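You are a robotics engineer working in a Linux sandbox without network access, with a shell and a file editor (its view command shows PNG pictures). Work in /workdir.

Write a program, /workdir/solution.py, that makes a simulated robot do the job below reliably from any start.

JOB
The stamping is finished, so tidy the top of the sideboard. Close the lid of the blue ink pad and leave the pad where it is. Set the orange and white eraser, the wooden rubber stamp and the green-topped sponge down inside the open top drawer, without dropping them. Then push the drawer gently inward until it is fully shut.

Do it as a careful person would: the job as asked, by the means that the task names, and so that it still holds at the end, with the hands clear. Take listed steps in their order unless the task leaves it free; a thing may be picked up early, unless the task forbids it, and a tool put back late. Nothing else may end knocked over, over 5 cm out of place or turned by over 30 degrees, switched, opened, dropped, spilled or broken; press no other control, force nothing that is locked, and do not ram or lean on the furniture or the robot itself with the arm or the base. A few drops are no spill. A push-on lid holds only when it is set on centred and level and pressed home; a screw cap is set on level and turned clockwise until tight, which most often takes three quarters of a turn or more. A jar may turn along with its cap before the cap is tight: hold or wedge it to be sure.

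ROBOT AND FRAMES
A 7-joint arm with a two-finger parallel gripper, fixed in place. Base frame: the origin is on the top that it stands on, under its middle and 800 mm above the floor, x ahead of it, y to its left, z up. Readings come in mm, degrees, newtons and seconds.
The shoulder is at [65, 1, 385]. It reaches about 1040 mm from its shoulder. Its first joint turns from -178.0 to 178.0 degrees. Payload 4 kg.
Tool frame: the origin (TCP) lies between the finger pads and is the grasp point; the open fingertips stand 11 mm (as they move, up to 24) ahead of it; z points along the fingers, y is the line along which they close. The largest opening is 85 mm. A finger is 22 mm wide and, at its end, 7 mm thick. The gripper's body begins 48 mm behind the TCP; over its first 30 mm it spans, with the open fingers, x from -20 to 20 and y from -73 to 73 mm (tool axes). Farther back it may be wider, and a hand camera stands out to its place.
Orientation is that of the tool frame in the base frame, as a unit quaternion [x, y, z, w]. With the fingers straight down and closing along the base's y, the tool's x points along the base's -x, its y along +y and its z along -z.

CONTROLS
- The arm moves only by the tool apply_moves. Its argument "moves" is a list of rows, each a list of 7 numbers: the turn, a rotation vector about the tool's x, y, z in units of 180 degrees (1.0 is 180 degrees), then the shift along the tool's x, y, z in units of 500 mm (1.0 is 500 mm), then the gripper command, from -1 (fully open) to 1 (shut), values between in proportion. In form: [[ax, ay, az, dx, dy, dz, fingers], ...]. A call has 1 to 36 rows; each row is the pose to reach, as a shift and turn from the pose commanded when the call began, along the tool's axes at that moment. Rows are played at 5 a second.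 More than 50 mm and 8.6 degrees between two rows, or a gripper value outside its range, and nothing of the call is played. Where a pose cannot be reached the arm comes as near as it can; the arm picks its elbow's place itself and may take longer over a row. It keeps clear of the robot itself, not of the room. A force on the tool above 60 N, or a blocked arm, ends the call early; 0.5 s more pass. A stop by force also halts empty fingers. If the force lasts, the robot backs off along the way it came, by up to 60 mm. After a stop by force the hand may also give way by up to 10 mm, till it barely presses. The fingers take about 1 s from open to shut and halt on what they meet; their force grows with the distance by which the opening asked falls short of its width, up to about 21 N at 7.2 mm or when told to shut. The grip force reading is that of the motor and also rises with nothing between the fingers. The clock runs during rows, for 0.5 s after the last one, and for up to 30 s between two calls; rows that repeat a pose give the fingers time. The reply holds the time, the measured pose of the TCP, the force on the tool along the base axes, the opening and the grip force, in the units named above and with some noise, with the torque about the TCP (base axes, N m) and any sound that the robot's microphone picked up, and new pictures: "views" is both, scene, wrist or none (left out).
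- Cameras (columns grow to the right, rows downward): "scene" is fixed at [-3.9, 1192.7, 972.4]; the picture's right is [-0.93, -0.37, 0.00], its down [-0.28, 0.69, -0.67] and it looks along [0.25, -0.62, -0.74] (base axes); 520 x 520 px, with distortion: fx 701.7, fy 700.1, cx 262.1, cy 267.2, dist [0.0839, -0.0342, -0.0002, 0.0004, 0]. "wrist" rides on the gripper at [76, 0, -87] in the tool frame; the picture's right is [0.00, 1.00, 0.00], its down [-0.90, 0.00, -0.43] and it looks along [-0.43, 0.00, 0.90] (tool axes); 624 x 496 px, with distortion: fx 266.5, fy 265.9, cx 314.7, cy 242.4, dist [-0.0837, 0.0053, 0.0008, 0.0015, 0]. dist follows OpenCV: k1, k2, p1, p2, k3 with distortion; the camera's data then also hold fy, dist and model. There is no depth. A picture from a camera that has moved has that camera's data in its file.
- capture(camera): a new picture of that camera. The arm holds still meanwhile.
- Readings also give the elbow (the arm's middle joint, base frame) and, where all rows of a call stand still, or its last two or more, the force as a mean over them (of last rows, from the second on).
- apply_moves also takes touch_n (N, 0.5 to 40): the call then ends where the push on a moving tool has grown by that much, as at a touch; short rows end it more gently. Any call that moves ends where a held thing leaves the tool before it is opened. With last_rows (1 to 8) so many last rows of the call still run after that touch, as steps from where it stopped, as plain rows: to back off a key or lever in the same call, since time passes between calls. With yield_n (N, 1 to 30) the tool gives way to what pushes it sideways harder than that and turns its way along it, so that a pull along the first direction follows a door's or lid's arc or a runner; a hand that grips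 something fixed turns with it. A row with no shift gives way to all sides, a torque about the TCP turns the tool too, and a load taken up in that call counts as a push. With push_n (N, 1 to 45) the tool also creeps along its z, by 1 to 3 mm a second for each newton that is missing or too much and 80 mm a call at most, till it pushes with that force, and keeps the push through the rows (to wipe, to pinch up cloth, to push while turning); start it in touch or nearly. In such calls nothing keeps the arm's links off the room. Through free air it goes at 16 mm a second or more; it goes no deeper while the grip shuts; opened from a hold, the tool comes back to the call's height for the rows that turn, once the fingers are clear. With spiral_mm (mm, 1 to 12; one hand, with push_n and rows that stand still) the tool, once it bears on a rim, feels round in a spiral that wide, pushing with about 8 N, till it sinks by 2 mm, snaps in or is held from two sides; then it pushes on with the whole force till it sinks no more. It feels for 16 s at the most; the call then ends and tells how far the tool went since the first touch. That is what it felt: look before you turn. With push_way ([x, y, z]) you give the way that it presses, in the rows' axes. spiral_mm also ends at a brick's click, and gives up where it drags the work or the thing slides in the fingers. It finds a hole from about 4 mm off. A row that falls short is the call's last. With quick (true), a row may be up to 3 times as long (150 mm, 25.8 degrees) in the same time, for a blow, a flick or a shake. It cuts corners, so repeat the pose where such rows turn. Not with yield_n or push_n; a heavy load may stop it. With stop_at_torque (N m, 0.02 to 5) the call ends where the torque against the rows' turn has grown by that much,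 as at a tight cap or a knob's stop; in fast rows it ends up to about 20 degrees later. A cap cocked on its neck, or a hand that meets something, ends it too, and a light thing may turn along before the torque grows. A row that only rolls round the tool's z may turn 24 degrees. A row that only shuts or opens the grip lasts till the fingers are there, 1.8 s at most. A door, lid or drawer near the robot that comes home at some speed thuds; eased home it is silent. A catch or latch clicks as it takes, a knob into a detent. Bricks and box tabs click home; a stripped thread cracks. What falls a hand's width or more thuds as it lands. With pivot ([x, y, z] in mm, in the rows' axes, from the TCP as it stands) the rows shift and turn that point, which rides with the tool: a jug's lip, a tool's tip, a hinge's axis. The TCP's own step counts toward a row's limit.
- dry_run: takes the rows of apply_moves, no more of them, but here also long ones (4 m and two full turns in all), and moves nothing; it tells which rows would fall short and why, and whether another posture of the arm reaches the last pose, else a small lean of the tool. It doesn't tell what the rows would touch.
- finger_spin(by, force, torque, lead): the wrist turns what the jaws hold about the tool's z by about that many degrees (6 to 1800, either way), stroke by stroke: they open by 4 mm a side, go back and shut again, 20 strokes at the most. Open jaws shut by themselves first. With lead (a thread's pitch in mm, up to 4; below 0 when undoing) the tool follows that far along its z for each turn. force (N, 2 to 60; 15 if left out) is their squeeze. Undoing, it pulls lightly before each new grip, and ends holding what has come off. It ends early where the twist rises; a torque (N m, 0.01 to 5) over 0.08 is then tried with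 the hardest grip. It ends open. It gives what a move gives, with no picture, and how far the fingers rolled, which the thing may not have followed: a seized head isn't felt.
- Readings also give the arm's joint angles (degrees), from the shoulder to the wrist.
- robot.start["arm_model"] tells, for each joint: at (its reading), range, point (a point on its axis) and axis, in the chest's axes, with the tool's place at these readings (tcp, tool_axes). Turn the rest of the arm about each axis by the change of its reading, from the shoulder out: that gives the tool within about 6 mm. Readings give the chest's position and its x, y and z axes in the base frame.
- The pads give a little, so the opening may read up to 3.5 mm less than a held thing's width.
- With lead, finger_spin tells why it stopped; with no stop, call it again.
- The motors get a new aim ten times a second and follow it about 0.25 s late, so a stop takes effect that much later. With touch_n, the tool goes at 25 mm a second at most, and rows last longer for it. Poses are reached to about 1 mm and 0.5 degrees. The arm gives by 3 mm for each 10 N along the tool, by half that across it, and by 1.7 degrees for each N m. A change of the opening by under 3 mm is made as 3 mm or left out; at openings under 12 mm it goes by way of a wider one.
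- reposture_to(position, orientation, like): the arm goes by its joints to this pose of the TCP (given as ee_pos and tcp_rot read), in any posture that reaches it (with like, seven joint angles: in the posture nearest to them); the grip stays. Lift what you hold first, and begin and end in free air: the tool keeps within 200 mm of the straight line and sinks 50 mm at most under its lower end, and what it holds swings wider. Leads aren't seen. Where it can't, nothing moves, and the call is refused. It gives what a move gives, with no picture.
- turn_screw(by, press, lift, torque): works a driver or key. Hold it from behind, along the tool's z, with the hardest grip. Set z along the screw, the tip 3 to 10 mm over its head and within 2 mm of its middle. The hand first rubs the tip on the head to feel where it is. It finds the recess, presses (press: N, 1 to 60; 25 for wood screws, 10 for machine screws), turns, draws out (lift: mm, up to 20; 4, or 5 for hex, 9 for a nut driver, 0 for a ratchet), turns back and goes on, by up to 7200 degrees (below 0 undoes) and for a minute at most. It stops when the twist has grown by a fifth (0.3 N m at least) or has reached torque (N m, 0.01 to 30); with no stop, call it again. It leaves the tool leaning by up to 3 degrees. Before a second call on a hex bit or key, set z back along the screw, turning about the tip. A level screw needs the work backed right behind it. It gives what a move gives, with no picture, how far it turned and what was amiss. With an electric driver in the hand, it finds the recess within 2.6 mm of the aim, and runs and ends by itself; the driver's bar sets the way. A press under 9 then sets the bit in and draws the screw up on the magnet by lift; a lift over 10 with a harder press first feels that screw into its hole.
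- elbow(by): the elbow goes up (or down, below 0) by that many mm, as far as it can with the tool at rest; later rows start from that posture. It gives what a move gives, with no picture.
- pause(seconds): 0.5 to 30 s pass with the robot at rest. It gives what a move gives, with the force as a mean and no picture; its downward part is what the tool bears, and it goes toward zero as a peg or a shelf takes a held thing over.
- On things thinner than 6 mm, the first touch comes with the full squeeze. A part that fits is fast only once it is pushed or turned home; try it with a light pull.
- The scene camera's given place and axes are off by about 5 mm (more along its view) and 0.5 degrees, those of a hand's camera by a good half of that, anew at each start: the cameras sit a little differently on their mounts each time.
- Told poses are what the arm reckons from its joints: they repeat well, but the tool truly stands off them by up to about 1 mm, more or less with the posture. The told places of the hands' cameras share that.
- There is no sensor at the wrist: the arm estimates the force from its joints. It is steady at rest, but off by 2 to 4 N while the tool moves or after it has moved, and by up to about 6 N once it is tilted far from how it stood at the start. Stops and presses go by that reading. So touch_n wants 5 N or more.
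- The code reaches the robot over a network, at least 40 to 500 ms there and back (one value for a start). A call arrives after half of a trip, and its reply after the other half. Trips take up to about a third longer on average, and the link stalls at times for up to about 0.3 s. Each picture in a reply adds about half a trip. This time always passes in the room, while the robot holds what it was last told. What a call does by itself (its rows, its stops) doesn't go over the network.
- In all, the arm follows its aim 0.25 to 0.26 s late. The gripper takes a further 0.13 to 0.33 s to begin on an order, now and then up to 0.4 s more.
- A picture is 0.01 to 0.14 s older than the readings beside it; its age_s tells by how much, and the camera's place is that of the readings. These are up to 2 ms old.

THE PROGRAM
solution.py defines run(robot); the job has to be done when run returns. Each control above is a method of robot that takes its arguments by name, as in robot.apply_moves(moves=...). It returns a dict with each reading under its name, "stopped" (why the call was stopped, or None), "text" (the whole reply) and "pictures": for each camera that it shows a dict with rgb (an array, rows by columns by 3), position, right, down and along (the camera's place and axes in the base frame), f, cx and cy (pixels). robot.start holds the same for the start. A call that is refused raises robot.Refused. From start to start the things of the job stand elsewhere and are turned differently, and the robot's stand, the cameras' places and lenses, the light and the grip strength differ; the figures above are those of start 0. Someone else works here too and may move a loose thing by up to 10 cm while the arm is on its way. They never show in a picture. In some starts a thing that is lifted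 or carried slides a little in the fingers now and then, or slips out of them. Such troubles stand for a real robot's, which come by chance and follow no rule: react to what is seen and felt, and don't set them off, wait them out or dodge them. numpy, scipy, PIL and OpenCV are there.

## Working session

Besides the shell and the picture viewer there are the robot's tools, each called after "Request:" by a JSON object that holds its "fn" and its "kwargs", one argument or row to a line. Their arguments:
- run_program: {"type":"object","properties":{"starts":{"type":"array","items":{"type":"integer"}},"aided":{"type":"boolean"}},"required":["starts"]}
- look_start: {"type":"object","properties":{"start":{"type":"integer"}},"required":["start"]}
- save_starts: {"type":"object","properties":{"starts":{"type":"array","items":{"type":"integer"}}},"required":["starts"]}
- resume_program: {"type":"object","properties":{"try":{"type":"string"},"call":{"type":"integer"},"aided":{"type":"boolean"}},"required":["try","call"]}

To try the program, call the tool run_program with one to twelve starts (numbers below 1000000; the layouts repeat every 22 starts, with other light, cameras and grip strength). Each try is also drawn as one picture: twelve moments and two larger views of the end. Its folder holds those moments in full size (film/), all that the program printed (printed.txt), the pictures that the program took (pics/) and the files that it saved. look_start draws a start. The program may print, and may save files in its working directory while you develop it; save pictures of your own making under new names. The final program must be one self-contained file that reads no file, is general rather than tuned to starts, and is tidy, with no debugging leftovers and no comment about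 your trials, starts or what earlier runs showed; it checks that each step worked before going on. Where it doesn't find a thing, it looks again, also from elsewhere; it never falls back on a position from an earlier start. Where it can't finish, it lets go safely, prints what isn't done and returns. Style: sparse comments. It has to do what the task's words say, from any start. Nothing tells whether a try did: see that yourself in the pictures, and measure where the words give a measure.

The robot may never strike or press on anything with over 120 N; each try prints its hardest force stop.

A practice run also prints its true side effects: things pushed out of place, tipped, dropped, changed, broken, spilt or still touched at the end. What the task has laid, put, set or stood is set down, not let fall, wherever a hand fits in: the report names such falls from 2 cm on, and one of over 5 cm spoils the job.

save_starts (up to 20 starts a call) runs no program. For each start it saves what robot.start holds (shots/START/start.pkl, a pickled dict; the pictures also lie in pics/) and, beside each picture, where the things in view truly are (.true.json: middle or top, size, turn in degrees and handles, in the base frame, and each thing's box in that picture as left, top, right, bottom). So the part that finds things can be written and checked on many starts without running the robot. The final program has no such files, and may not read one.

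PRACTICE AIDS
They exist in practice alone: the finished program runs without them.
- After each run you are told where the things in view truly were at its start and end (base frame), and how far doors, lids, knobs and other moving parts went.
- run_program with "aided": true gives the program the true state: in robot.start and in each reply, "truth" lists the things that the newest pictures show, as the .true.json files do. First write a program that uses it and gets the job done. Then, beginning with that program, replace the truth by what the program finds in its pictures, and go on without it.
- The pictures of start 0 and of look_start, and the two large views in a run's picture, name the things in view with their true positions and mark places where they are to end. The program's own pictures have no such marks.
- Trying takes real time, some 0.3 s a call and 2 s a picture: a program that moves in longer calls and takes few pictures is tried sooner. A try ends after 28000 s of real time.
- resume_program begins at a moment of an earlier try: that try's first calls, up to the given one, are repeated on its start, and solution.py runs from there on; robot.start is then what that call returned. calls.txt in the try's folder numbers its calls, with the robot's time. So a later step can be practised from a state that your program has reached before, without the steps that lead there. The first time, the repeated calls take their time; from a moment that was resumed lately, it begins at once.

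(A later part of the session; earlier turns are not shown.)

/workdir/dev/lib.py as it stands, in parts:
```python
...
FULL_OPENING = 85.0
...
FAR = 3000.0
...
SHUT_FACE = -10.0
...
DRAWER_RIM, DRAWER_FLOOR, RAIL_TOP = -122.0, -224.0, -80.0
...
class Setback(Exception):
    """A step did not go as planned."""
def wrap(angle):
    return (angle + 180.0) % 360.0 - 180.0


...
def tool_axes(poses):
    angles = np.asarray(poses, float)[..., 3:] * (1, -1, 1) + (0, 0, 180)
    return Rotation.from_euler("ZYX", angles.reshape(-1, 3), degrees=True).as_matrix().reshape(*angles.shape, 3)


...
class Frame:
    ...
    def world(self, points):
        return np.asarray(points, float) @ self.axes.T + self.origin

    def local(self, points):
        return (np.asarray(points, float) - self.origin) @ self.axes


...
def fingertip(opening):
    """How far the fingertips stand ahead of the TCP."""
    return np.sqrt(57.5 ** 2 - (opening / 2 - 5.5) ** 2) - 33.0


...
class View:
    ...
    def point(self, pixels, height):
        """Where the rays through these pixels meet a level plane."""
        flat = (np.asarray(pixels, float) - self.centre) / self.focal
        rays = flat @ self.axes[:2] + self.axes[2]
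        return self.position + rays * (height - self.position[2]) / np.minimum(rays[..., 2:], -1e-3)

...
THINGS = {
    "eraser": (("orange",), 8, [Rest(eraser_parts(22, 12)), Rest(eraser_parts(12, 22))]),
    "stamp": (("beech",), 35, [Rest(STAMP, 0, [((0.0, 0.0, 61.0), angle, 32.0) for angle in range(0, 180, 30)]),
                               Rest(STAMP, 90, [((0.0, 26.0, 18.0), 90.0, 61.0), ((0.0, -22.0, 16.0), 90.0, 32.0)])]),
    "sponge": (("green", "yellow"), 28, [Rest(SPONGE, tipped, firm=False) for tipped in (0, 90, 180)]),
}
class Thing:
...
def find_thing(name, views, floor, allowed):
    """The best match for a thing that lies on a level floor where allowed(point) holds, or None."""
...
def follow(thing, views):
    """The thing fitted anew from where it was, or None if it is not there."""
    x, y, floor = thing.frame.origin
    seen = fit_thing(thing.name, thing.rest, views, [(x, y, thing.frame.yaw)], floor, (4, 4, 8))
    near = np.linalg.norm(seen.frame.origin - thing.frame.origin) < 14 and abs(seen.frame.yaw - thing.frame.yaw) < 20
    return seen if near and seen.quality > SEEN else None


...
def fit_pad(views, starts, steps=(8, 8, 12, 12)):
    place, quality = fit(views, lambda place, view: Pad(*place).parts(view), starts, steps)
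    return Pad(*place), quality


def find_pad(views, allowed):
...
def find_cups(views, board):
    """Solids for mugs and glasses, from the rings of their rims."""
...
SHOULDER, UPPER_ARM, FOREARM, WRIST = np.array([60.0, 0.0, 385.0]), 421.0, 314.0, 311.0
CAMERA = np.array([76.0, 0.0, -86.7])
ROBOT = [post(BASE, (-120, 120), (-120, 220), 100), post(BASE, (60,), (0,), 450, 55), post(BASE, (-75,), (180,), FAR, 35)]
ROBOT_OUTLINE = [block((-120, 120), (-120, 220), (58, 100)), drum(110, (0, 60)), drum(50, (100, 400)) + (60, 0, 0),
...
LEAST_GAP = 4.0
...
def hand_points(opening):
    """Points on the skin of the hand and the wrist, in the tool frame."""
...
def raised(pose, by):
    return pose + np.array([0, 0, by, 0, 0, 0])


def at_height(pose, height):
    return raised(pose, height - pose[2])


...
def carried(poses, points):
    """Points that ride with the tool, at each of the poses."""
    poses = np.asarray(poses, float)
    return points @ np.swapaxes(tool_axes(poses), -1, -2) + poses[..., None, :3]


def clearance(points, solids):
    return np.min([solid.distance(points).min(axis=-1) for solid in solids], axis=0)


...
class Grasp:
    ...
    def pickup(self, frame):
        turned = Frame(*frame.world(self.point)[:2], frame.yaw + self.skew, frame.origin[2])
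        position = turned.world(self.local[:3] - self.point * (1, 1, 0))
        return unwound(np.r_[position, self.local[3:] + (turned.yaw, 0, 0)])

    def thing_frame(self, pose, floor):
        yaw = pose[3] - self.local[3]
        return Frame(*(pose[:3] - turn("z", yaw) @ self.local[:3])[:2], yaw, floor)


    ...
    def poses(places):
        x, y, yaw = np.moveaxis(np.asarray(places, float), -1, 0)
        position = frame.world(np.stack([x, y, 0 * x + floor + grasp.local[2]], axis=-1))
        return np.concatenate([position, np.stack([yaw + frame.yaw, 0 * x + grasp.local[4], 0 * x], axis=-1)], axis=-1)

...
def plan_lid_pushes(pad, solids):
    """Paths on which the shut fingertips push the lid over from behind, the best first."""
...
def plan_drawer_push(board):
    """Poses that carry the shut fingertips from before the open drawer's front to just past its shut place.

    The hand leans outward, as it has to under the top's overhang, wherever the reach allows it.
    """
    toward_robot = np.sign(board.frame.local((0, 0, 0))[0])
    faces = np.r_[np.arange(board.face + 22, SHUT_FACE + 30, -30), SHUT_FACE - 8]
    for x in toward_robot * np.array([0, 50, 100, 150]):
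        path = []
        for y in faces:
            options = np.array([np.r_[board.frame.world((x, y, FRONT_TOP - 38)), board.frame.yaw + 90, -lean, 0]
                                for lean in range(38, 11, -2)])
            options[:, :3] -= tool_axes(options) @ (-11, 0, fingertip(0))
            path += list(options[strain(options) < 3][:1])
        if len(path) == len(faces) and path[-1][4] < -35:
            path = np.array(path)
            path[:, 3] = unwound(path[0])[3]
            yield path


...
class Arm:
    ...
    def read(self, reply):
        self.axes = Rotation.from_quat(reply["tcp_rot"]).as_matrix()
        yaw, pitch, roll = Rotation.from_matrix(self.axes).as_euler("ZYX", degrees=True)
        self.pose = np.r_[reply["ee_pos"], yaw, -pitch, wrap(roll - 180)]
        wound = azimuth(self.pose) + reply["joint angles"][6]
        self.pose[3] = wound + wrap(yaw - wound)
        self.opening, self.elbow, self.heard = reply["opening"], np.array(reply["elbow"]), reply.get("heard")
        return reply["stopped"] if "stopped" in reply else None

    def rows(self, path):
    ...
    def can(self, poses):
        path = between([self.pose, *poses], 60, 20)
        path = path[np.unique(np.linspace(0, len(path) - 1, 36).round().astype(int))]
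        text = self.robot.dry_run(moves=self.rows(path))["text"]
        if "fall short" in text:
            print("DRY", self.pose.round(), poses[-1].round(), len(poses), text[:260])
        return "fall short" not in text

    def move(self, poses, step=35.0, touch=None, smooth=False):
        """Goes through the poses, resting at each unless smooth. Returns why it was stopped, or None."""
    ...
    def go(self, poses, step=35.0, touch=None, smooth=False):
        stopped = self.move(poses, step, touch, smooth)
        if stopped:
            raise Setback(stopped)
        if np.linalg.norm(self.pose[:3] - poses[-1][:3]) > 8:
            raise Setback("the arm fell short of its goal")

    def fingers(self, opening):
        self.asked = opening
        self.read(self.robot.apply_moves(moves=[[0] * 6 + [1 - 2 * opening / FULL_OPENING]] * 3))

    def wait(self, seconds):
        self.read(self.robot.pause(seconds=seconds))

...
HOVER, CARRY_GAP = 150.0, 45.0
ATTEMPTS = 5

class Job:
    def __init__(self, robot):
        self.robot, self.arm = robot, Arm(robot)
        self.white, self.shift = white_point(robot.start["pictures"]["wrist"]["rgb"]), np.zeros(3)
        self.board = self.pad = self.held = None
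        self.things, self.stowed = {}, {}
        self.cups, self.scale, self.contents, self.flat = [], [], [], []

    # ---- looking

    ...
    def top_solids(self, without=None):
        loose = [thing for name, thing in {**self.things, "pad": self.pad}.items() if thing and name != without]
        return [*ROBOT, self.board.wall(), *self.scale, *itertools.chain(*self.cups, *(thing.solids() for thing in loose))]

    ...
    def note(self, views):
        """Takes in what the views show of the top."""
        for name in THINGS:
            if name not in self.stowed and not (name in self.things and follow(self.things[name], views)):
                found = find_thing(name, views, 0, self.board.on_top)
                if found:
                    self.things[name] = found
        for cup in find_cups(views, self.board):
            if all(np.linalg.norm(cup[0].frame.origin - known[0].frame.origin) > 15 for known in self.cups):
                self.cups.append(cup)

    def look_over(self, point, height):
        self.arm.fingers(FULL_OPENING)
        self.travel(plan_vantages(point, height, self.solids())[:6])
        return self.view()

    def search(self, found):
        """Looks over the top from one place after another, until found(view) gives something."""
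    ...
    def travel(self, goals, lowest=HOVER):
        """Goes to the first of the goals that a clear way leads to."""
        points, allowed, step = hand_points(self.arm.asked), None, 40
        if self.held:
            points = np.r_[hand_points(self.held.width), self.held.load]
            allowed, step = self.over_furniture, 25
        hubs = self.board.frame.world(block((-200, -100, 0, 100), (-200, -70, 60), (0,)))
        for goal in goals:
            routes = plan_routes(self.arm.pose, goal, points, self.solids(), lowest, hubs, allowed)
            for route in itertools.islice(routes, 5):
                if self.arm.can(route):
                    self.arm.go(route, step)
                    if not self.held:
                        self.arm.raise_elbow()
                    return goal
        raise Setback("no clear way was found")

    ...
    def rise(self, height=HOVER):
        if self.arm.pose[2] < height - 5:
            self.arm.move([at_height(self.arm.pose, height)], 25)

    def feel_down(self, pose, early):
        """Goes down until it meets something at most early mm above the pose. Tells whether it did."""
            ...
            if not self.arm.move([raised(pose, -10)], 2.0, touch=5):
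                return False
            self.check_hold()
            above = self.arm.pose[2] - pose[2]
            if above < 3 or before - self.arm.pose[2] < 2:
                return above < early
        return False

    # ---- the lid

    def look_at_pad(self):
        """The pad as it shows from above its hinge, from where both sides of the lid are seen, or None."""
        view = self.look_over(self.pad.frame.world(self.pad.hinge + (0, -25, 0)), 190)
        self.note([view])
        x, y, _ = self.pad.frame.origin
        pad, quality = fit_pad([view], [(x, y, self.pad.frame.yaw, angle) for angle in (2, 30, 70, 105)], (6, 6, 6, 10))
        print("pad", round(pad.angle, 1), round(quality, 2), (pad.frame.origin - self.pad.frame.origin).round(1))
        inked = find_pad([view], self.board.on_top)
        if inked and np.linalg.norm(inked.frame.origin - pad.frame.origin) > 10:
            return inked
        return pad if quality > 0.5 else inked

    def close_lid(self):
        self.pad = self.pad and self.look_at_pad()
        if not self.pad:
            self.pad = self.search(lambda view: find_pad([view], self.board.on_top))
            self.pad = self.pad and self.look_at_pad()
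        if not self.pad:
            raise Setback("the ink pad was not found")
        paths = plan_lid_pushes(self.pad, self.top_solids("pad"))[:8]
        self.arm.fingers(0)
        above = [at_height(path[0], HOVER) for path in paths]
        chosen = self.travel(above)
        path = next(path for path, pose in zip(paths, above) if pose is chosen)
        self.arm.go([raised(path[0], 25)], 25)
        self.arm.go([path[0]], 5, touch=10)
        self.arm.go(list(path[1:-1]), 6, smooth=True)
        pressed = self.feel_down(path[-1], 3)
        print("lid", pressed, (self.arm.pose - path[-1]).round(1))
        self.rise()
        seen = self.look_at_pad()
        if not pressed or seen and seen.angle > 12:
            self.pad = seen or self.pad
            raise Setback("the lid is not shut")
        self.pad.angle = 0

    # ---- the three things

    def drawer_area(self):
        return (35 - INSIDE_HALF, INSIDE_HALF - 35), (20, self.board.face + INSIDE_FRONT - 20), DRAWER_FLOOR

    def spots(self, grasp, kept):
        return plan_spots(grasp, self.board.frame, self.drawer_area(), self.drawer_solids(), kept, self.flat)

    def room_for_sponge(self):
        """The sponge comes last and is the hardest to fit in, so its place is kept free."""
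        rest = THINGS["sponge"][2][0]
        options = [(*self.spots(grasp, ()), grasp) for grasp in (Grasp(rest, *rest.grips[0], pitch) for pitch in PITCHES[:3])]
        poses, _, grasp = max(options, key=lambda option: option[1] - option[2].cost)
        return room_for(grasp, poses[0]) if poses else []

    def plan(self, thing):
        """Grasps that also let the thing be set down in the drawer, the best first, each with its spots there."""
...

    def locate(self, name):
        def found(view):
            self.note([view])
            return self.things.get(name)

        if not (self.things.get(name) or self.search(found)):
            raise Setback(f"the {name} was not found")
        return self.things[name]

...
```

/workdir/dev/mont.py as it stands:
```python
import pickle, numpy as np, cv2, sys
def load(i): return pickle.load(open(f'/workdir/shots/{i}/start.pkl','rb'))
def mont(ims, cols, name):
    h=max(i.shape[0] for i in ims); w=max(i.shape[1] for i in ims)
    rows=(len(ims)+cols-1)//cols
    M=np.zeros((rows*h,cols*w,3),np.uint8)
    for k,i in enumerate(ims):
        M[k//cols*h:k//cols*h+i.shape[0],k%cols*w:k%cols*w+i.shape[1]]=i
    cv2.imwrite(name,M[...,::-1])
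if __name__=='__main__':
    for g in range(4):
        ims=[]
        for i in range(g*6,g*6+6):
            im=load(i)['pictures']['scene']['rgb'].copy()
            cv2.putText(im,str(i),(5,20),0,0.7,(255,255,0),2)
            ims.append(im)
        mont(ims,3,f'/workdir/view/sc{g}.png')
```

View /workdir/runs/009_start100/film.png

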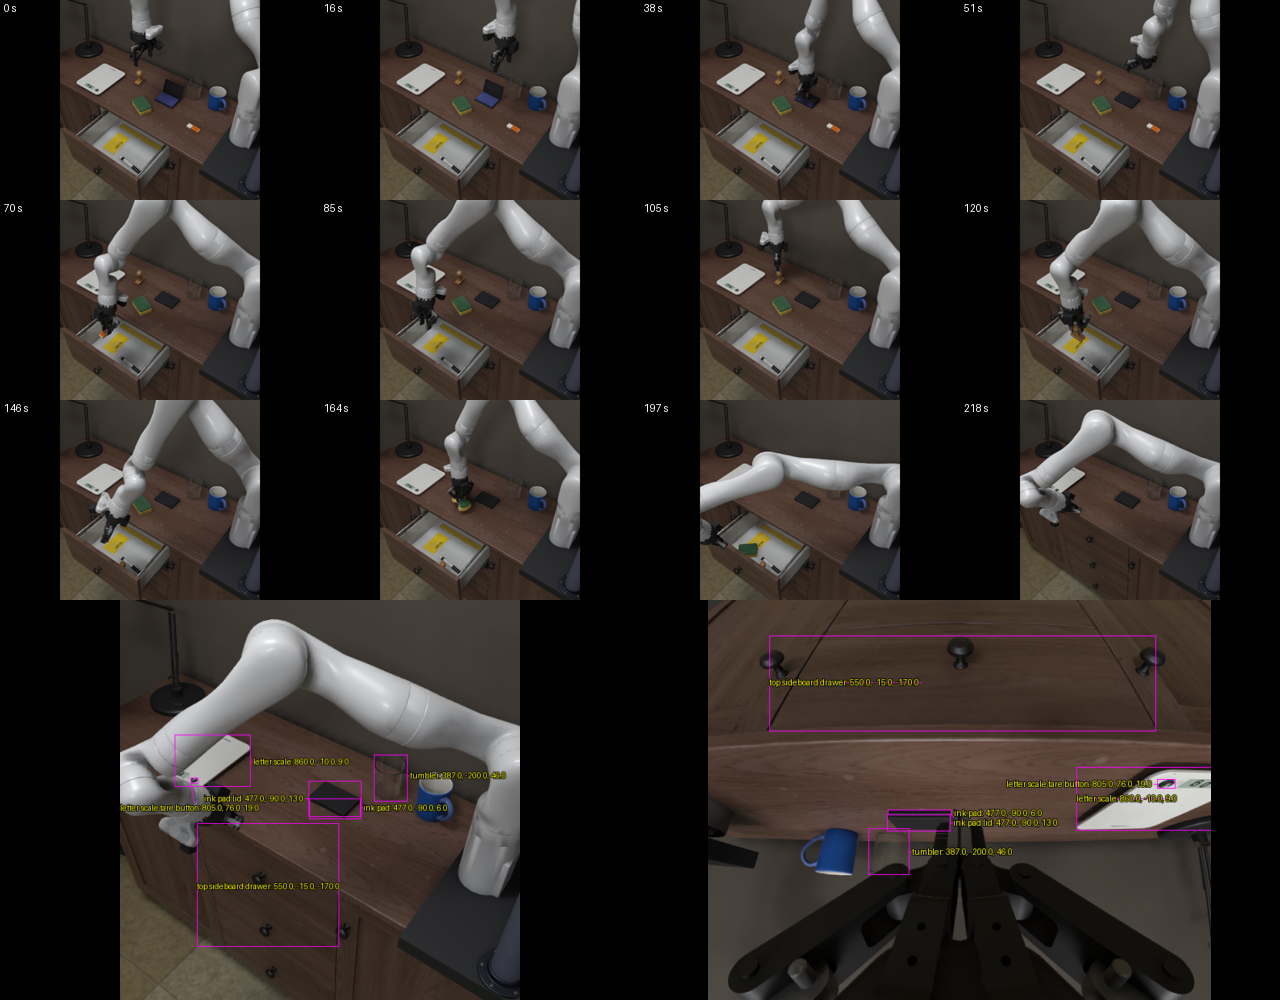

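```bash
cd /workdir
cat > build.sh <<'E'
#!/bin/bash
cd /workdir; cat src/[a-z]_*.py > dev/lib.py
case "$1" in
  lib) ;;
  final) grep -v '# dev$' dev/lib.py > solution.py;;
  *) cp dev/lib.py solution.py;;
esac
python3 -m py_compile dev/lib.py solution.py
E
python3 - <<'E'
import re
p='src/e_arm.py'; s=open(p).read()
s=s.replace('''        if "fall short" in text:
            print("DRY", self.pose.round(), poses[-1].round(), len(poses), text[:260])
''','''        if "fall short" in text: print("DRY", self.pose.round(), poses[-1].round(), len(poses), text[:160])  # dev
''')
s=s.replace('''        return reply["stopped"] if "stopped" in reply else None
''','''        self.force = np.array(reply["ft_force"])  # dev
        return reply.get("stopped")
''')
open(p,'w').write(s)

p='src/f_job.py'; s=open(p).read()
s=s.replace('''        self.board = self.pad = self.held = None
''','''        self.board = self.pad = self.held = self.source = self.lost_at = None
        self.targets = []
''')
s=s.replace('''        for cup in find_cups(views, self.board):
            if all(np.linalg.norm(cup[0].frame.origin - known[0].frame.origin) > 15 for known in self.cups):
                self.cups.append(cup)
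''','''        cups = find_cups(views, self.board)
        new = [cup for cup in cups if nearest(cup, self.cups) > 15]
        moved = [cup for cup in self.cups if nearest(cup, cups) > 15 and nearest(cup, new) < 115]
        if self.cups and new: print("cups new", [c[0].frame.origin.round() for c in new], "moved", len(moved))  # dev
        self.cups = [cup for cup in self.cups if cup not in moved] + new
''')
s=s.replace('''class Job:
''','''def nearest(cup, others):
    return min((np.linalg.norm(cup[0].frame.origin - other[0].frame.origin) for other in others), default=FAR)


class Job:
''')
a=s.index('    # ---- the lid'); b=s.index('    # ---- the three things')
s=s[:a]+'''    # ---- the lid

    def refit_pad(self, view):
        """The pad as a view shows it, whether or not it is still in its place, or None."""
        self.note([view])
        x, y, _ = self.pad.frame.origin
        pad, quality = fit_pad([view], [(x, y, self.pad.frame.yaw, angle) for angle in (2, 30, 70, 105)], (6, 6, 6, 10))
        print("pad", round(pad.angle), round(quality, 2), (pad.frame.origin - self.pad.frame.origin)[:2].round(1))  # dev
        inked = find_pad([view], self.board.on_top)
        if inked and np.linalg.norm(inked.frame.origin - pad.frame.origin) > 10:
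            return inked
        return pad if quality > 0.5 else inked

    def look_at_pad(self):
        """Looks from above the hinge, from where both sides of the lid are seen."""
        return self.refit_pad(self.look_over(self.pad.frame.world(self.pad.hinge + (0, -25, 0)), 190))

    def close_lid(self):
        known = self.pad
        self.pad = self.pad and self.look_at_pad()
        if not self.pad:
            self.pad = known
            self.pad = self.search(lambda view: find_pad([view], self.board.on_top)) or known
            self.pad = self.pad and (self.look_at_pad() or self.pad)
        if not self.pad:
            raise Setback("the ink pad was not found")
        paths = plan_lid_pushes(self.pad, self.top_solids("pad"))[:8]
        self.arm.fingers(0)
        path = paths[self.travel([at_height(path[0], HOVER) for path in paths])]
        seen = self.refit_pad(self.view())
        if seen and np.abs(seen.frame.world(seen.hinge) - self.pad.frame.world(self.pad.hinge)).max() > 12:
            self.pad = seen
            raise Setback("the ink pad has moved")
        self.arm.go([raised(path[0], 25)], 25)
        self.arm.go([path[0]], 5, touch=10)
        self.arm.go(list(path[1:-1]), 6, smooth=True)
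        pressed = self.feel_down(path[-1], 3)
        print("lid", pressed, round(self.arm.pose[2] - path[-1][2], 1))  # dev
        self.rise()
        seen = self.look_at_pad()
        self.pad = seen or self.pad
        if not pressed or seen and seen.angle > 12:
            raise Setback("the lid is not shut")
        self.pad.angle = 0

'''+s[b:]
s=s.replace('''        """Goes to the first of the goals that a clear way leads to."""''','''        """Goes to the first of the goals that a clear way leads to, and returns its number."""''')
s=s.replace('''        for goal in goals:
            routes''','''        for number, goal in enumerate(goals):
            routes''')
s=s.replace('''                    return goal
''','''                    return number
''')
a=s.index('    def locate(self, name):')
s=s[:a]+'''    def search_for(self, name):
        def found(view):
            self.note([view])
            return self.things.get(name)

        return self.things.get(name) or self.search(found)

    def approach(self, name):
        """Brings the open fingers just over the thing, looking on the way. Returns the grasp and its spots."""
        doubted = False
        for _ in range(6):
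            thing = self.search_for(name)
            if not thing:
                raise Setback(f"the {name} was not found")
            plans = self.plan(thing)[:6]
            self.arm.fingers(FULL_OPENING)
            grasp, spots = plans[self.travel([at_height(grasp.pickup(thing.frame), HOVER) for grasp, _ in plans])]
            view = self.view()
            thing = self.things[name] = follow(thing, [view])
            if not thing:
                del self.things[name]
            self.note([view])
            if not thing:
                print(name, "not there")  # dev
                continue
            pose = grasp.pickup(thing.frame)
            if clearance(carried(pose, hand_points(grasp.opening)), self.top_solids(name)) < LEAST_GAP / 2:
                print(name, "tight")  # dev
                continue
            self.arm.fingers(grasp.opening)
            self.arm.go([at_height(pose, HOVER), raised(pose, thing.rest.size[2] - grasp.point[2] + 45)], 25)
            near = follow(thing, [self.view()])
            print(name, "q %.2f" % thing.quality, near and "%.2f %s" % (near.quality, (near.frame.origin - thing.frame.origin)[:2].round(1)), "p", grasp.local[4], "sk", grasp.skew, "w", round(grasp.width))  # dev
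            if near or doubted:
                self.things[name] = near or thing
                return grasp, spots
            doubted = True
            self.rise()
        raise Setback(f"the {name} could not be approached")

    def holding(self):
        width, firm = self.held.width, self.held.rest.firm
        return width - 9 < self.arm.opening < width + 5 if firm else 6 < self.arm.opening < width

    def check_hold(self):
        if self.held and not self.holding():
            raise Setback("the grip is empty")

    def take(self, name):
        grasp, spots = self.approach(name)
        pose = grasp.pickup(self.things[name].frame)
        self.arm.go([at_height(pose, self.arm.pose[2]), pose], 5, touch=10)
        self.arm.fingers(0)
        print(name, "grip", self.arm.opening)  # dev
        self.held, self.source, self.targets = grasp, pose, list(spots)
        if not self.holding():
            self.release()
            raise Setback(f"the {name} is not in the grip")
        del self.things[name]
        self.arm.go([raised(pose, CARRY_GAP)], 10)
        self.check_hold()

    def release(self):
        self.arm.fingers(min(max(self.held.release, self.arm.opening + 14), FULL_OPENING))
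        self.held = None
        self.arm.move([raised(self.arm.pose, 40)], 8)
        self.rise(110)

    def set_down(self, poses):
        """Sets the held thing down by one of these poses, which is then used up. Returns the thing's frame."""
        height = self.held.local[2] + CARRY_GAP
        pose = poses.pop(self.travel([at_height(pose, height) for pose in poses], height))
        self.check_hold()
        self.arm.go([raised(pose, 35)], 18)
        self.check_hold()
        if not self.feel_down(pose, 25):
            raise Setback("it did not come to rest where the floor should be")
        print("down", self.board.frame.local(pose[:3])[:2].round(), round(wrap(pose[3] - self.board.frame.yaw)), round(self.arm.pose[2] - pose[2], 1), self.arm.opening)  # dev
        frame = self.held.thing_frame(self.arm.pose, pose[2] - self.held.local[2])
        self.release()
        return frame

    def see_in_drawer(self, name):
        """Looks into the drawer, from up to three places, and tells whether the thing lies there."""
        for x, y in ((-30, 90), (-30, 190), (80, 60)):
            view = self.look_over(self.board.frame.world((x, y, 0)), 130)
            found = name in self.stowed and follow(self.stowed[name], [view])
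            found = found or find_thing(name, [view], DRAWER_FLOOR, self.board.in_drawer)
            if found:
                self.stowed[name] = found
                print(name, "in drawer", self.board.frame.local(found.frame.origin)[:2].round(), round(found.quality, 2))  # dev
                return True
        return False

    def stow(self, name):
        if self.lost_at is not None:
            place, self.lost_at = self.lost_at, None
            self.note([self.look_over(place, 200)])
        if not self.held and name not in self.things and self.see_in_drawer(name):
            return
        if not self.held:
            self.take(name)
        rest = self.held.rest
        if not self.targets:
            self.things[name] = Thing(name, rest, self.set_down([self.source]))
            raise Setback(f"there is no place for the {name} as it is held")
        self.stowed[name] = Thing(name, rest, self.set_down(self.targets))
        if not self.see_in_drawer(name):
            felt = self.stowed.pop(name)
            if self.search_for(name):
                raise Setback(f"the {name} is still on the top")
            self.stowed[name] = felt

    # ---- the drawer

    def pushed_to(self):
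        return self.board.frame.local(carried(self.arm.pose, np.array([PUSHER]))[0])[1]

    def shut_drawer(self):
        self.arm.fingers(0)
        paths = list(plan_drawer_push(self.board))
        path = paths[self.travel([at_height(path[0], 90) for path in paths], 90)]
        self.arm.go([path[0]], 20)
        try:
            for part, step in ((path[1:-1][:2], 4), (path[3:-1], 9)):
                if len(part):
                    self.arm.go(list(part), step, smooth=True)
            for _ in range(4):
                stopped = self.arm.move([path[-1]], 1.5, touch=12)
                print("drawer", bool(stopped), round(self.pushed_to(), 1), self.arm.heard, self.arm.force)  # dev
                if not stopped or self.pushed_to() < SHUT_FACE + 4:
                    break
        finally:
            self.board.face = min(self.board.face, self.pushed_to())
            back = self.arm.pose + np.r_[self.board.frame.axes[:, 1] * 50, 0, 0, 0]
            self.arm.move([back, at_height(back, 120)], 20)
        if self.board.face > SHUT_FACE + 4:
            raise Setback("the drawer stops short")

    # ---- setbacks

    def recover(self):
        """Notes whether the thing is still in the fingers, and gets clear."""
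        self.arm.wait(0.5)
        if self.held and not self.holding():
            self.held, self.lost_at = None, self.arm.pose[:3]
        self.rise(self.held.local[2] + CARRY_GAP if self.held else HOVER)

    def let_go(self):
        """Puts back what is still held, or failing that lowers it until it rests on something."""
        try:
            self.set_down([self.source])
        except (Setback, self.robot.Refused):
            self.recover()
            if self.held and self.arm.move([at_height(self.arm.pose, DRAWER_FLOOR)], 4, touch=6):
                self.release()

    def attempt(self, step, *arguments):
        """Tries a step until it works. Returns what stood in its way, or None."""
        for _ in range(ATTEMPTS):
            try:
                return step(*arguments)
            except (Setback, self.robot.Refused) as setback:
                trouble = str(setback)
                print("SETBACK", step.__name__, *arguments, trouble[:200], self.arm.pose.round(), self.arm.opening)  # dev
            self.recover()
        if self.held:
            self.let_go()
        return trouble


def run(robot):
    job = Job(robot)
    trouble = job.attempt(job.survey)
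    if trouble:
        print(f"Nothing is done: {trouble}.")
        return
    print("survey", job.board.frame.origin[:2].round(), round(job.board.frame.yaw, 1), round(job.board.face), len(job.things), len(job.cups))  # dev
    troubles = {"closing the lid": job.attempt(job.close_lid)}
    for name in THINGS:
        troubles[f"putting the {name} away"] = job.attempt(job.stow, name)
    troubles["shutting the drawer"] = "things are left on the top" if job.things else job.attempt(job.shut_drawer)
    for step, trouble in troubles.items():
        if trouble:
            print(f"Not done: {step} ({trouble}).")
'''
open(p,'w').write(s)
p='src/d_plan.py'; s=open(p).read()
s=s.replace('''options[:, :3] -= tool_axes(options) @ (-11, 0, fingertip(0))''','''options[:, :3] -= tool_axes(options) @ PUSHER''')
s=s.replace('''CAMERA = np.array([76.0, 0.0, -86.7])
''','''CAMERA, PUSHER = np.array([76.0, 0.0, -86.7]), np.array([-11.0, 0.0, fingertip(0)])
''')
open(p,'w').write(s)
E
./build.sh
```

```text
(no output)
```

Request:
{"fn": "run_program", "kwargs": {
  "starts": [110,111,112,113,114,115]
}}

```text
start 110: the program ran to its end; ended at 272 s after 147 calls; force stops 0; side effects: none; picture: runs/010_start110/film.png
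truly, at the start (base frame, mm): ink pad lid middle [520.0, 371.0, 40.0], turned to 110.2 degrees (shut 0.0, open 180.0); eraser middle [208.0, 262.0, 6.0], turned -19.0 degrees; top sideboard drawer inside top [285.0, 493.0, -224.0], turned -135.0 degrees; rubber stamp middle [408.0, 481.0, 39.0], turned 145.0 degrees; sponge middle [349.0, 382.0, 16.0]; top sideboard drawer middle [244.0, 534.0, -170.0], slid to 220.0 (shut 0.0, open 308.0)
truly, at the end (base frame, mm): ink pad lid middle [482.0, 409.0, 13.0], turned to -0.0 degrees (shut 0.0, open 180.0); eraser middle [311.0, 475.0, -219.0], turned -46.0 degrees; rubber stamp middle [286.0, 450.0, -185.0], turned -45.0 degrees; sponge middle [412.0, 480.0, -206.0]; top sideboard drawer middle [346.0, 432.0, -170.0], slid to 75.5 (shut 0.0, open 308.0); letter scale tare button middle [516.0, 623.0, 19.0], slid to -0.0 (shut 0.0, open 2.0); ink pad middle [482.0, 409.0, 6.0], turned 135.0 degrees; marker pen middle [304.0, 398.0, -216.0], turned -50.0 degrees; marker pen cap middle [265.0, 365.0, -216.0], turned -50.0 degrees; letter scale middle [615.0, 601.0, 9.0], turned -135.0 degrees; tumbler middle [496.0, 268.0, 46.0], turned -135.0 degrees
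truly, parts that move: ink pad lid turns from 0 (shut) to 180 (open) degrees: 110.2 at the start, -0 to 110.2 on the way, -0 at the end; top sideboard drawer slides from 0 (shut) to 308 (open) mm: 220 at the start, 75.5 to 220 on the way, 75.5 at the end; letter scale tare button slides from 0 (shut) to 2 (open) mm: -0 at the start, -0 to -0 on the way, -0 at the end; middle sideboard drawer slides from 0 (shut) to 308 (open) mm: 0 at the start, 0 to 0 on the way, 0 at the end; left sideboard door turns from 0 (shut) to 108 (open) degrees: 0 at the start, 0 to 0 on the way, 0 at the end
survey [305. 474.] 44.5 215 3 2
pad 111 0.88 [-6.  3.]
pad 111 0.88 [1.1 1.5]
lid True -0.7
pad 0 0.94 [ 0.8 -0.8]
eraser q 0.95 0.93 [-0.8  0.8] p -12.0 sk 0 w 22
eraser grip 22.1
down [  3. 136.] -90 -0.4 22.1
eraser in drawer [  7. 138.] 0.82
cups new [array([471., 462.,   0.])] moved 0
stamp tight
stamp q 0.96 0.96 [ 0.  -0.2] p -12.0 sk 0 w 32
stamp grip 30.8
down [-30. 136.] -60 -0.3 30.8
stamp in drawer [-29. 142.] 0.55
sponge q 0.91 0.92 [-0.5 -1. ] p 0.0 sk 0 w 60
sponge grip 16.3
down [81. 78.] 54 23.6 6.5
sponge in drawer [82. 71.] 0.74
SETBACK shut_drawer the arm fell short of its goal [148. 633. -48. 134. -24.  -1.] 0.0
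SETBACK shut_drawer the arm fell short of its goal [162. 618. -49. 135. -27.  -1.] 0.0
SETBACK shut_drawer the arm fell short of its goal [180. 599. -50. 134. -32.  -1.] 0.0
SETBACK shut_drawer the arm fell short of its goal [205. 574. -53. 134. -38.  -0.] 0.0
SETBACK shut_drawer the arm fell short of its goal [208. 575. 118. 134. -38.  -0.] 0.0
Not done: shutting the drawer (the arm fell short of its goal).

start 111: the program ran to its end; ended at 246 s after 118 calls; force stops 0; side effects: sponge was dropped, not set down; picture: runs/010_start111/film.png
truly, at the start (base frame, mm): ink pad lid middle [586.0, 305.0, 40.0], turned to 110.2 degrees (shut 0.0, open 180.0); eraser middle [403.0, 246.0, 6.0], turned -12.0 degrees; top sideboard drawer inside top [285.0, 493.0, -224.0], turned -135.0 degrees; rubber stamp middle [682.0, 424.0, 39.0], turned 64.0 degrees; sponge middle [260.0, 376.0, 16.0]; top sideboard drawer middle [244.0, 534.0, -170.0], slid to 220.0 (shut 0.0, open 308.0); letter scale tare button middle [516.0, 623.0, 19.0], slid to -0.0 (shut 0.0, open 2.0); ink pad middle [548.0, 343.0, 6.0], turned 135.0 degrees; tumbler middle [562.0, 201.0, 46.0], turned -135.0 degrees; letter scale middle [615.0, 601.0, 9.0], turned -135.0 degrees; mug middle [456.0, 110.0, 48.0], turned -165.0 degrees
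truly, at the end (base frame, mm): ink pad lid middle [548.0, 343.0, 13.0], turned to -0.0 degrees (shut 0.0, open 180.0); top sideboard drawer middle [400.0, 378.0, -170.0], slid to -0.0 (shut 0.0, open 308.0); letter scale tare button middle [516.0, 623.0, 19.0], slid to -0.0 (shut 0.0, open 2.0); ink pad middle [548.0, 343.0, 6.0], turned 135.0 degrees; letter scale middle [615.0, 601.0, 9.0], turned -135.0 degrees; tumbler middle [562.0, 201.0, 46.0], turned -135.0 degrees
truly, parts that move: ink pad lid turns from 0 (shut) to 180 (open) degrees: 110.2 at the start, -0 to 110.2 on the way, -0 at the end; top sideboard drawer slides from 0 (shut) to 308 (open) mm: 220 at the start, -0 to 220 on the way, -0 at the end; letter scale tare button slides from 0 (shut) to 2 (open) mm: -0 at the start, -0 to -0 on the way, -0 at the end; middle sideboard drawer slides from 0 (shut) to 308 (open) mm: 0 at the start, 0 to 0 on the way, 0 at the end; desk lamp switch slides from 0 (shut) to 2 (open) mm: -0 at the start, -0 to -0 on the way, -0 at the end; left sideboard door turns from 0 (shut) to 108 (open) degrees: 0 at the start, 0 to 0 on the way, 0 at the end
survey [298. 478.] 45.0 209 3 2
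pad 110 0.8 [-1.5 -0.4]
pad 108 0.89 [0.4 0. ]
lid True -0.8
pad -13 0.94 [1.5 0. ]
eraser q 0.74 0.64 [ 0.  -0.2] p -12.0 sk 0 w 22
eraser grip 21.8
down [ -9. 131.] -90 -0.6 21.8
eraser in drawer [ -9. 141.] 0.83
stamp q 0.93 0.90 [0. 0.] p -12.0 sk 0 w 32
stamp grip 30.8
down [-69. 134.] -72 0.1 30.8
stamp in drawer [-68. 140.] 0.66
sponge q 0.97 0.97 [-0.8  0. ] p 0.0 sk 0 w 60
sponge grip 24.6
down [81. 88.] 39 24.1 7.4
sponge in drawer [ 45. 108.] 0.86
SETBACK shut_drawer the arm fell short of its goal [142. 632. -47. 135. -24.  -0.] 0.0
drawer False -10.8 click [-13.2  10.    0.2]

start 112: the program ran to its end; ended at 341 s after 157 calls; force stops 0; side effects: sponge tipped; sponge is still touched; picture: runs/010_start112/film.png
truly, at the start (base frame, mm): ink pad lid middle [518.0, -94.0, 40.0], turned to 110.2 degrees (shut 0.0, open 180.0); eraser middle [196.0, 22.0, 6.0], turned 122.0 degrees; top sideboard drawer inside top [500.0, 197.0, -224.0], turned 180.0 degrees; rubber stamp middle [604.0, 148.0, 39.0], turned 35.0 degrees; sponge middle [386.0, 30.0, 16.0]; top sideboard drawer middle [500.0, 255.0, -170.0], slid to 220.0 (shut 0.0, open 308.0); ink pad middle [518.0, -40.0, 6.0], turned 90.0 degrees; letter scale tare button middle [755.0, 126.0, 19.0], slid to -0.0 (shut 0.0, open 2.0); tumbler middle [428.0, -150.0, 46.0], turned 180.0 degrees; mug middle [287.0, -140.0, 48.0], turned 150.0 degrees; letter scale middle [810.0, 40.0, 9.0], turned 180.0 degrees
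truly, at the end (base frame, mm): ink pad lid middle [518.0, -40.0, 13.0], turned to -0.0 degrees (shut 0.0, open 180.0); sponge middle [490.0, 220.0, 121.0]; top sideboard drawer middle [500.0, 35.0, -170.0], slid to -0.0 (shut 0.0, open 308.0); letter scale tare button middle [755.0, 126.0, 19.0], slid to -0.0 (shut 0.0, open 2.0); ink pad middle [518.0, -40.0, 6.0], turned 90.0 degrees; letter scale middle [810.0, 40.0, 9.0], turned 180.0 degrees; tumbler middle [428.0, -150.0, 46.0], turned 180.0 degrees
truly, parts that move: ink pad lid turns from 0 (shut) to 180 (open) degrees: 110.2 at the start, -0 to 110.2 on the way, -0 at the end; top sideboard drawer slides from 0 (shut) to 308 (open) mm: 220 at the start, -0 to 220 on the way, -0 at the end; letter scale tare button slides from 0 (shut) to 2 (open) mm: -0 at the start, -0 to -0 on the way, -0 at the end; middle sideboard drawer slides from 0 (shut) to 308 (open) mm: 0 at the start, 0 to 0 on the way, 0 at the end; right sideboard door turns from 0 (shut) to 108 (open) degrees: 0 at the start, 0 to 0 on the way, 0 at the end; left sideboard door turns from 0 (shut) to 108 (open) degrees: 0 at the start, 0 to 0 on the way, 0 at the end
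survey [502. 176.] 0.4 209 3 2
pad 109 0.86 [-1.1 -0.4]
pad 110 0.86 [-0.8  0.4]
lid True -0.5
pad -15 0.95 [0.4 0. ]
eraser q 0.93 0.91 [0.5 0.5] p -22.0 sk 0 w 62
eraser grip 62.7
down [-150.   91.] 0 -0.2 62.7
eraser in drawer [-154.   92.] 0.71
stamp q 0.83 0.79 [0. 0.] p 0.0 sk 0 w 32
stamp grip 30.7
down [-33. 122.] -66 -0.0 30.7
stamp in drawer [-32. 124.] 0.59
sponge q 0.97 0.97 [-0.2  1.2] p 0.0 sk 0 w 60
sponge grip 17.6
down [78. 88.] 39 22.3 6.4
sponge in drawer [-64.  11.] 0.54
drawer True 8.8 click [-2.1  9.7  0.5]
drawer True 9.4 None [-1.9  9.2  0.2]
drawer True 9.5 None [-1.2  6.9  1.4]
drawer True 9.8 None [-1.2  6.9  1.3]
SETBACK shut_drawer the drawer stops short [502. 254. 121.  90. -36.  -1.] 3.5
drawer True 6.5 None [ 2.1  6.1 -2.1]
drawer True 5.1 None [ 1.4  6.2 -1.8]
drawer True 5.0 None [-1.9  6.4  0.3]
drawer True 4.9 None [-0.9  7.  -1.1]
SETBACK shut_drawer the drawer stops short [504. 250. 120.  90. -36.  -1.] 3.2
drawer True 6.3 None [ 1.4  7.4 -2.8]
drawer True 5.0 None [ 1.7  9.2 -1.9]
drawer True 4.8 None [ 1.8  8.9 -2.6]
drawer True 4.4 None [ 0.6  7.7 -1.3]
SETBACK shut_drawer the drawer stops short [504. 250. 119.  90. -37.  -1.] 3.2
drawer True 6.2 None [-0.7  6.7 -1.8]
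drawer True 4.9 None [ 0.3  7.1 -2.6]
drawer True 4.9 None [ 2.3 10.   0. ]
drawer True 4.9 None [ 2.2  8.5 -1.5]
SETBACK shut_drawer the drawer stops short [503. 250. 119.  90. -37.  -1.] 2.9
drawer True 5.9 None [-0.7  6.3 -0.9]
drawer True 5.4 None [ 0.2  8.2 -2.9]
drawer True 4.8 None [ 0.7  8.7 -4.2]
drawer True 4.8 None [-1.   9.6 -4.1]
SETBACK shut_drawer the drawer stops short [504. 250. 120.  90. -36.  -1.] 2.9
Not done: shutting the drawer (the drawer stops short).

start 113: the program ran to its end; ended at 288 s after 139 calls; force stops 0; side effects: none; picture: runs/010_start113/film.png
truly, at the start (base frame, mm): ink pad lid middle [504.0, -144.0, 40.0], turned to 110.2 degrees (shut 0.0, open 180.0); eraser middle [252.0, -29.0, 6.0], turned -106.0 degrees; top sideboard drawer inside top [550.0, 147.0, -224.0], turned 180.0 degrees; rubber stamp middle [648.0, -150.0, 39.0], turned 65.0 degrees; sponge middle [660.0, -2.0, 16.0]; top sideboard drawer middle [550.0, 205.0, -170.0], slid to 220.0 (shut 0.0, open 308.0); ink pad middle [504.0, -90.0, 6.0], turned 90.0 degrees; tumbler middle [414.0, -200.0, 46.0], turned 180.0 degrees; mug middle [274.0, -190.0, 48.0], turned 150.0 degrees; letter scale tare button middle [805.0, 76.0, 19.0], slid to -0.0 (shut 0.0, open 2.0)
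truly, at the end (base frame, mm): ink pad lid middle [504.0, -90.0, 13.0], turned to -0.0 degrees (shut 0.0, open 180.0); eraser middle [405.0, 25.0, -219.0], turned -138.0 degrees; top sideboard drawer inside top [550.0, 5.0, -224.0], turned 180.0 degrees; sponge middle [628.0, 82.0, -206.0]; top sideboard drawer middle [550.0, 63.0, -170.0], slid to 77.8 (shut 0.0, open 308.0); letter scale tare button middle [805.0, 76.0, 19.0], slid to -0.0 (shut 0.0, open 2.0); ink pad middle [504.0, -90.0, 6.0], turned 90.0 degrees; letter scale middle [860.0, -10.0, 9.0], turned 180.0 degrees
truly, parts that move: ink pad lid turns from 0 (shut) to 180 (open) degrees: 110.2 at the start, -0 to 110.2 on the way, -0 at the end; top sideboard drawer slides from 0 (shut) to 308 (open) mm: 220 at the start, 77.8 to 220 on the way, 77.8 at the end; letter scale tare button slides from 0 (shut) to 2 (open) mm: -0 at the start, -0 to -0 on the way, -0 at the end; middle sideboard drawer slides from 0 (shut) to 308 (open) mm: 0 at the start, 0 to 0 on the way, 0 at the end; right sideboard door turns from 0 (shut) to 108 (open) degrees: 0 at the start, 0 to 0 on the way, 0 at the end; left sideboard door turns from 0 (shut) to 108 (open) degrees: 0 at the start, 0 to 0 on the way, 0 at the end
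survey [549. 128.] 360.2 210 3 2
pad 110 0.8 [0.4 0.8]
pad 110 0.87 [-1.5 -0.4]
lid True -0.4
pad -12 0.92 [0. 0.]
eraser q 0.67 0.47 [0.5 1.2] p -32.0 sk 0 w 22
eraser grip 22.1
down [-135.   48.] 42 -0.4 22.1
eraser in drawer [-145.   43.] 0.49
stamp q 0.78 0.74 [-0.2  0. ] p 0.0 sk 0 w 32
stamp grip 31.2
down [-30. 124.] -90 -0.3 31.2
stamp in drawer [-30. 127.] 0.48
sponge q 0.97 0.96 [ 0.  -0.8] p 0.0 sk 0 w 60
sponge grip 16.3
down [78. 91.] 36 22.2 6.7
sponge in drawer [78. 98.] 0.75
SETBACK shut_drawer the arm fell short of its goal [548. 351. -51.  90. -34.  -0.] 0.0
SETBACK shut_drawer the arm fell short of its goal [548. 326. -52.  90. -38.  -0.] 0.0
SETBACK shut_drawer the arm fell short of its goal [550. 318. 118.  90. -38.  -0.] 0.0
SETBACK shut_drawer the arm fell short of its goal [550. 291. 118.  90. -38.   0.] 0.0
SETBACK shut_drawer the arm fell short of its goal [550. 261. 119.  90. -38.  -0.] 0.0
Not done: shutting the drawer (the arm fell short of its goal).

start 114: the program ran to its end; ended at 317 s after 141 calls; force stops 0; side effects: sponge tipped; sponge was dropped, not set down; picture: runs/010_start114/film.png
truly, at the start (base frame, mm): ink pad lid middle [533.0, -144.0, 40.0], turned to 110.2 degrees (shut 0.0, open 180.0); eraser middle [334.0, 19.0, 6.0], turned -122.0 degrees; top sideboard drawer inside top [500.0, 147.0, -224.0], turned 180.0 degrees; rubber stamp middle [649.0, -55.0, 39.0], turned -138.0 degrees; sponge middle [425.0, 48.0, 16.0]; top sideboard drawer middle [500.0, 205.0, -170.0], slid to 220.0 (shut 0.0, open 308.0); ink pad middle [533.0, -90.0, 6.0], turned 90.0 degrees; tumbler middle [443.0, -200.0, 46.0], turned 180.0 degrees; letter scale tare button middle [755.0, 76.0, 19.0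], slid to -0.0 (shut 0.0, open 2.0); mug middle [303.0, -190.0, 48.0], turned 150.0 degrees; letter scale middle [810.0, -10.0, 9.0], turned 180.0 degrees; ruler middle [500.0, 40.0, -223.0], turned 180.0 degrees
truly, at the end (base frame, mm): ink pad lid middle [533.0, -90.0, 13.0], turned to -0.0 degrees (shut 0.0, open 180.0); top sideboard drawer inside top [500.0, 6.0, -224.0], turned 180.0 degrees; rubber stamp middle [444.0, 109.0, -185.0], turned 179.0 degrees; sponge middle [610.0, 112.0, -192.0]; top sideboard drawer middle [500.0, 63.0, -170.0], slid to 78.2 (shut 0.0, open 308.0); letter scale tare button middle [755.0, 76.0, 19.0], slid to -0.0 (shut 0.0, open 2.0); ink pad middle [533.0, -90.0, 6.0], turned 90.0 degrees; marker pen middle [446.0, 69.0, -216.0], turned -95.0 degrees; marker pen cap middle [395.0, 73.0, -216.0], turned -95.0 degrees; letter scale middle [810.0, -10.0, 9.0], turned 180.0 degrees
truly, parts that move: ink pad lid turns from 0 (shut) to 180 (open) degrees: 110.2 at the start, -0 to 110.2 on the way, -0 at the end; top sideboard drawer slides from 0 (shut) to 308 (open) mm: 220 at the start, 78.2 to 220 on the way, 78.2 at the end; letter scale tare button slides from 0 (shut) to 2 (open) mm: -0 at the start, -0 to -0 on the way, -0 at the end; middle sideboard drawer slides from 0 (shut) to 308 (open) mm: 0 at the start, 0 to 0 on the way, 0 at the end
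survey [497. 127.] 359.9 210 3 2
pad 110 0.83 [ 1.1 -0.8]
pad 111 0.87 [-1.9  0.4]
lid True -0.8
pad -10 0.94 [-0.4  0.8]
eraser q 0.95 0.92 [-0.5  0.8] p 0.0 sk 0 w 22
eraser grip 21.8
down [  3. 122.] -90 -0.5 21.8
eraser in drawer [  3. 133.] 0.78
stamp q 0.86 0.85 [0.2 0. ] p 0.0 sk 0 w 32
stamp grip 30.7
down [-54. 125.] -63 -0.7 30.7
stamp in drawer [-54. 126.] 0.64
sponge q 0.96 0.96 [ 0.2 -0.5] p 0.0 sk 0 w 60
sponge grip 19.6
SETBACK stow sponge the grip is empty [581. 213.  73.  42.  -0.   0.] 5.5
sponge in drawer [84. 29.] 0.69
SETBACK shut_drawer the arm fell short of its goal [498. 376. 118.  90. -38.  -0.] 0.0
SETBACK shut_drawer the arm fell short of its goal [498. 347. 118.  90. -38.  -0.] 0.0
SETBACK shut_drawer the arm fell short of its goal [498. 319. 119.  90. -38.  -0.] 0.0
SETBACK shut_drawer the arm fell short of its goal [498. 290. 118.  90. -38.   0.] 0.0
SETBACK shut_drawer the arm fell short of its goal [498. 262. 118.  90. -38.  -0.] 0.0
Not done: shutting the drawer (the arm fell short of its goal).

start 115: the program ran to its end; ended at 300 s after 152 calls; force stops 0; side effects: none; picture: runs/010_start115/film.png
truly, at the start (base frame, mm): ink pad lid middle [489.0, 402.0, 40.0], turned to 110.2 degrees (shut 0.0, open 180.0); eraser middle [190.0, 353.0, 6.0], turned 34.0 degrees; top sideboard drawer inside top [249.0, 529.0, -224.0], turned -135.0 degrees; rubber stamp middle [320.0, 374.0, 39.0], turned 16.0 degrees; sponge middle [313.0, 513.0, 16.0]; top sideboard drawer middle [209.0, 569.0, -170.0], slid to 220.0 (shut 0.0, open 308.0)
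truly, at the end (base frame, mm): ink pad lid middle [451.0, 440.0, 13.0], turned to -0.0 degrees (shut 0.0, open 180.0); eraser middle [271.0, 503.0, -219.0], turned 135.0 degrees; rubber stamp middle [238.0, 463.0, -185.0], turned -132.0 degrees; sponge middle [362.0, 510.0, -206.0]; top sideboard drawer middle [310.0, 468.0, -170.0], slid to 76.4 (shut 0.0, open 308.0); letter scale tare button middle [480.0, 658.0, 19.0], slid to -0.0 (shut 0.0, open 2.0); ink pad middle [451.0, 440.0, 6.0], turned 135.0 degrees; letter scale middle [580.0, 636.0, 9.0], turned -135.0 degrees; tumbler middle [465.0, 298.0, 46.0], turned -135.0 degrees; mug middle [360.0, 207.0, 48.0], turned -165.0 degrees; index card middle [414.0, 491.0, -223.0], turned 134.0 degrees
truly, parts that move: ink pad lid turns from 0 (shut) to 180 (open) degrees: 110.2 at the start, -0 to 110.2 on the way, -0 at the end; top sideboard drawer slides from 0 (shut) to 308 (open) mm: 220 at the start, 76.4 to 220 on the way, 76.4 at the end; letter scale tare button slides from 0 (shut) to 2 (open) mm: -0 at the start, -0 to -0 on the way, -0 at the end; middle sideboard drawer slides from 0 (shut) to 308 (open) mm: 0 at the start, 0 to 0 on the way, 0 at the end
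survey [265. 513.] 45.1 209 3 2
pad 110 0.85 [-0.8  1.1]
pad 110 0.87 [-0.8 -0.8]
lid True -0.3
pad -13 0.96 [0.8 0. ]
eraser q 0.81 None p -12.0 sk 0 w 22
eraser q 0.82 None p -12.0 sk 0 w 22
eraser grip 22.0
down [ -3. 131.] -90 0.4 22.0
eraser in drawer [ -1. 132.] 0.82
stamp q 0.94 0.93 [ 0.  -0.5] p 0.0 sk 0 w 32
stamp grip 31.2
down [-54. 126.] -90 -0.6 31.2
stamp in drawer [-53. 125.] 0.56
sponge q 0.89 0.90 [-1.5  0. ] p 0.0 sk 0 w 60
sponge grip 18.1
down [66. 76.] 54 23.9 7.2
sponge in drawer [67. 72.] 0.75
SETBACK shut_drawer the arm fell short of its goal [ 76. 630. -48. 135. -24.  -0.] 0.0
SETBACK shut_drawer the arm fell short of its goal [ 90. 614. -48. 135. -28.  -0.] 0.0
SETBACK shut_drawer the arm fell short of its goal [152. 625. -49. 135. -26.  -0.] 0.0
SETBACK shut_drawer the arm fell short of its goal [168. 609. -50. 135. -30.  -0.] 0.0
SETBACK shut_drawer the arm fell short of its goal [184. 593. -52. 135. -34.  -0.] 0.0
Not done: shutting the drawer (the arm fell short of its goal).
```

```bash
cd /workdir; ls runs/010_start112/pics runs/010_start112/film; cat dev/m.py
```

```text
runs/010_start112/film:
00_0s.png
01_19s.png
02_43s.png
03_69s.png
04_93s.png
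05_113s.png
06_137s.png
07_164s.png
08_198s.png
09_247s.png
10_290s.png
11_341s.png

runs/010_start112/pics:
000_scene.json
000_scene.png
000_wrist.json
000_wrist.png
003_wrist.json
003_wrist.png
008_wrist.json
008_wrist.png
011_wrist.json
011_wrist.png
015_wrist.json
015_wrist.png
021_wrist.json
021_wrist.png
026_wrist.json
026_wrist.png
038_wrist.json
038_wrist.png
043_wrist.json
043_wrist.png
047_wrist.json
047_wrist.png
066_wrist.json
066_wrist.png
071_wrist.json
071_wrist.png
074_wrist.json
074_wrist.png
092_wrist.json
092_wrist.png
097_wrist.json
097_wrist.png
101_wrist.json
101_wrist.png
105_wrist.json
105_wrist.png
123_wrist.json
123_wrist.png
import sys, cv2, numpy as np
from mont import mont
# m.py out cols files...
ims=[cv2.imread(f)[...,::-1].copy() for f in sys.argv[3:]]
for i,f in zip(ims,sys.argv[3:]): cv2.putText(i,'/'.join(f.split('/')[-3:]).replace('/pics','')[:-4],(3,14),0,0.45,(255,255,0),1)
mont(ims,int(sys.argv[2]),'/workdir/view/'+sys.argv[1]+'.png')
```

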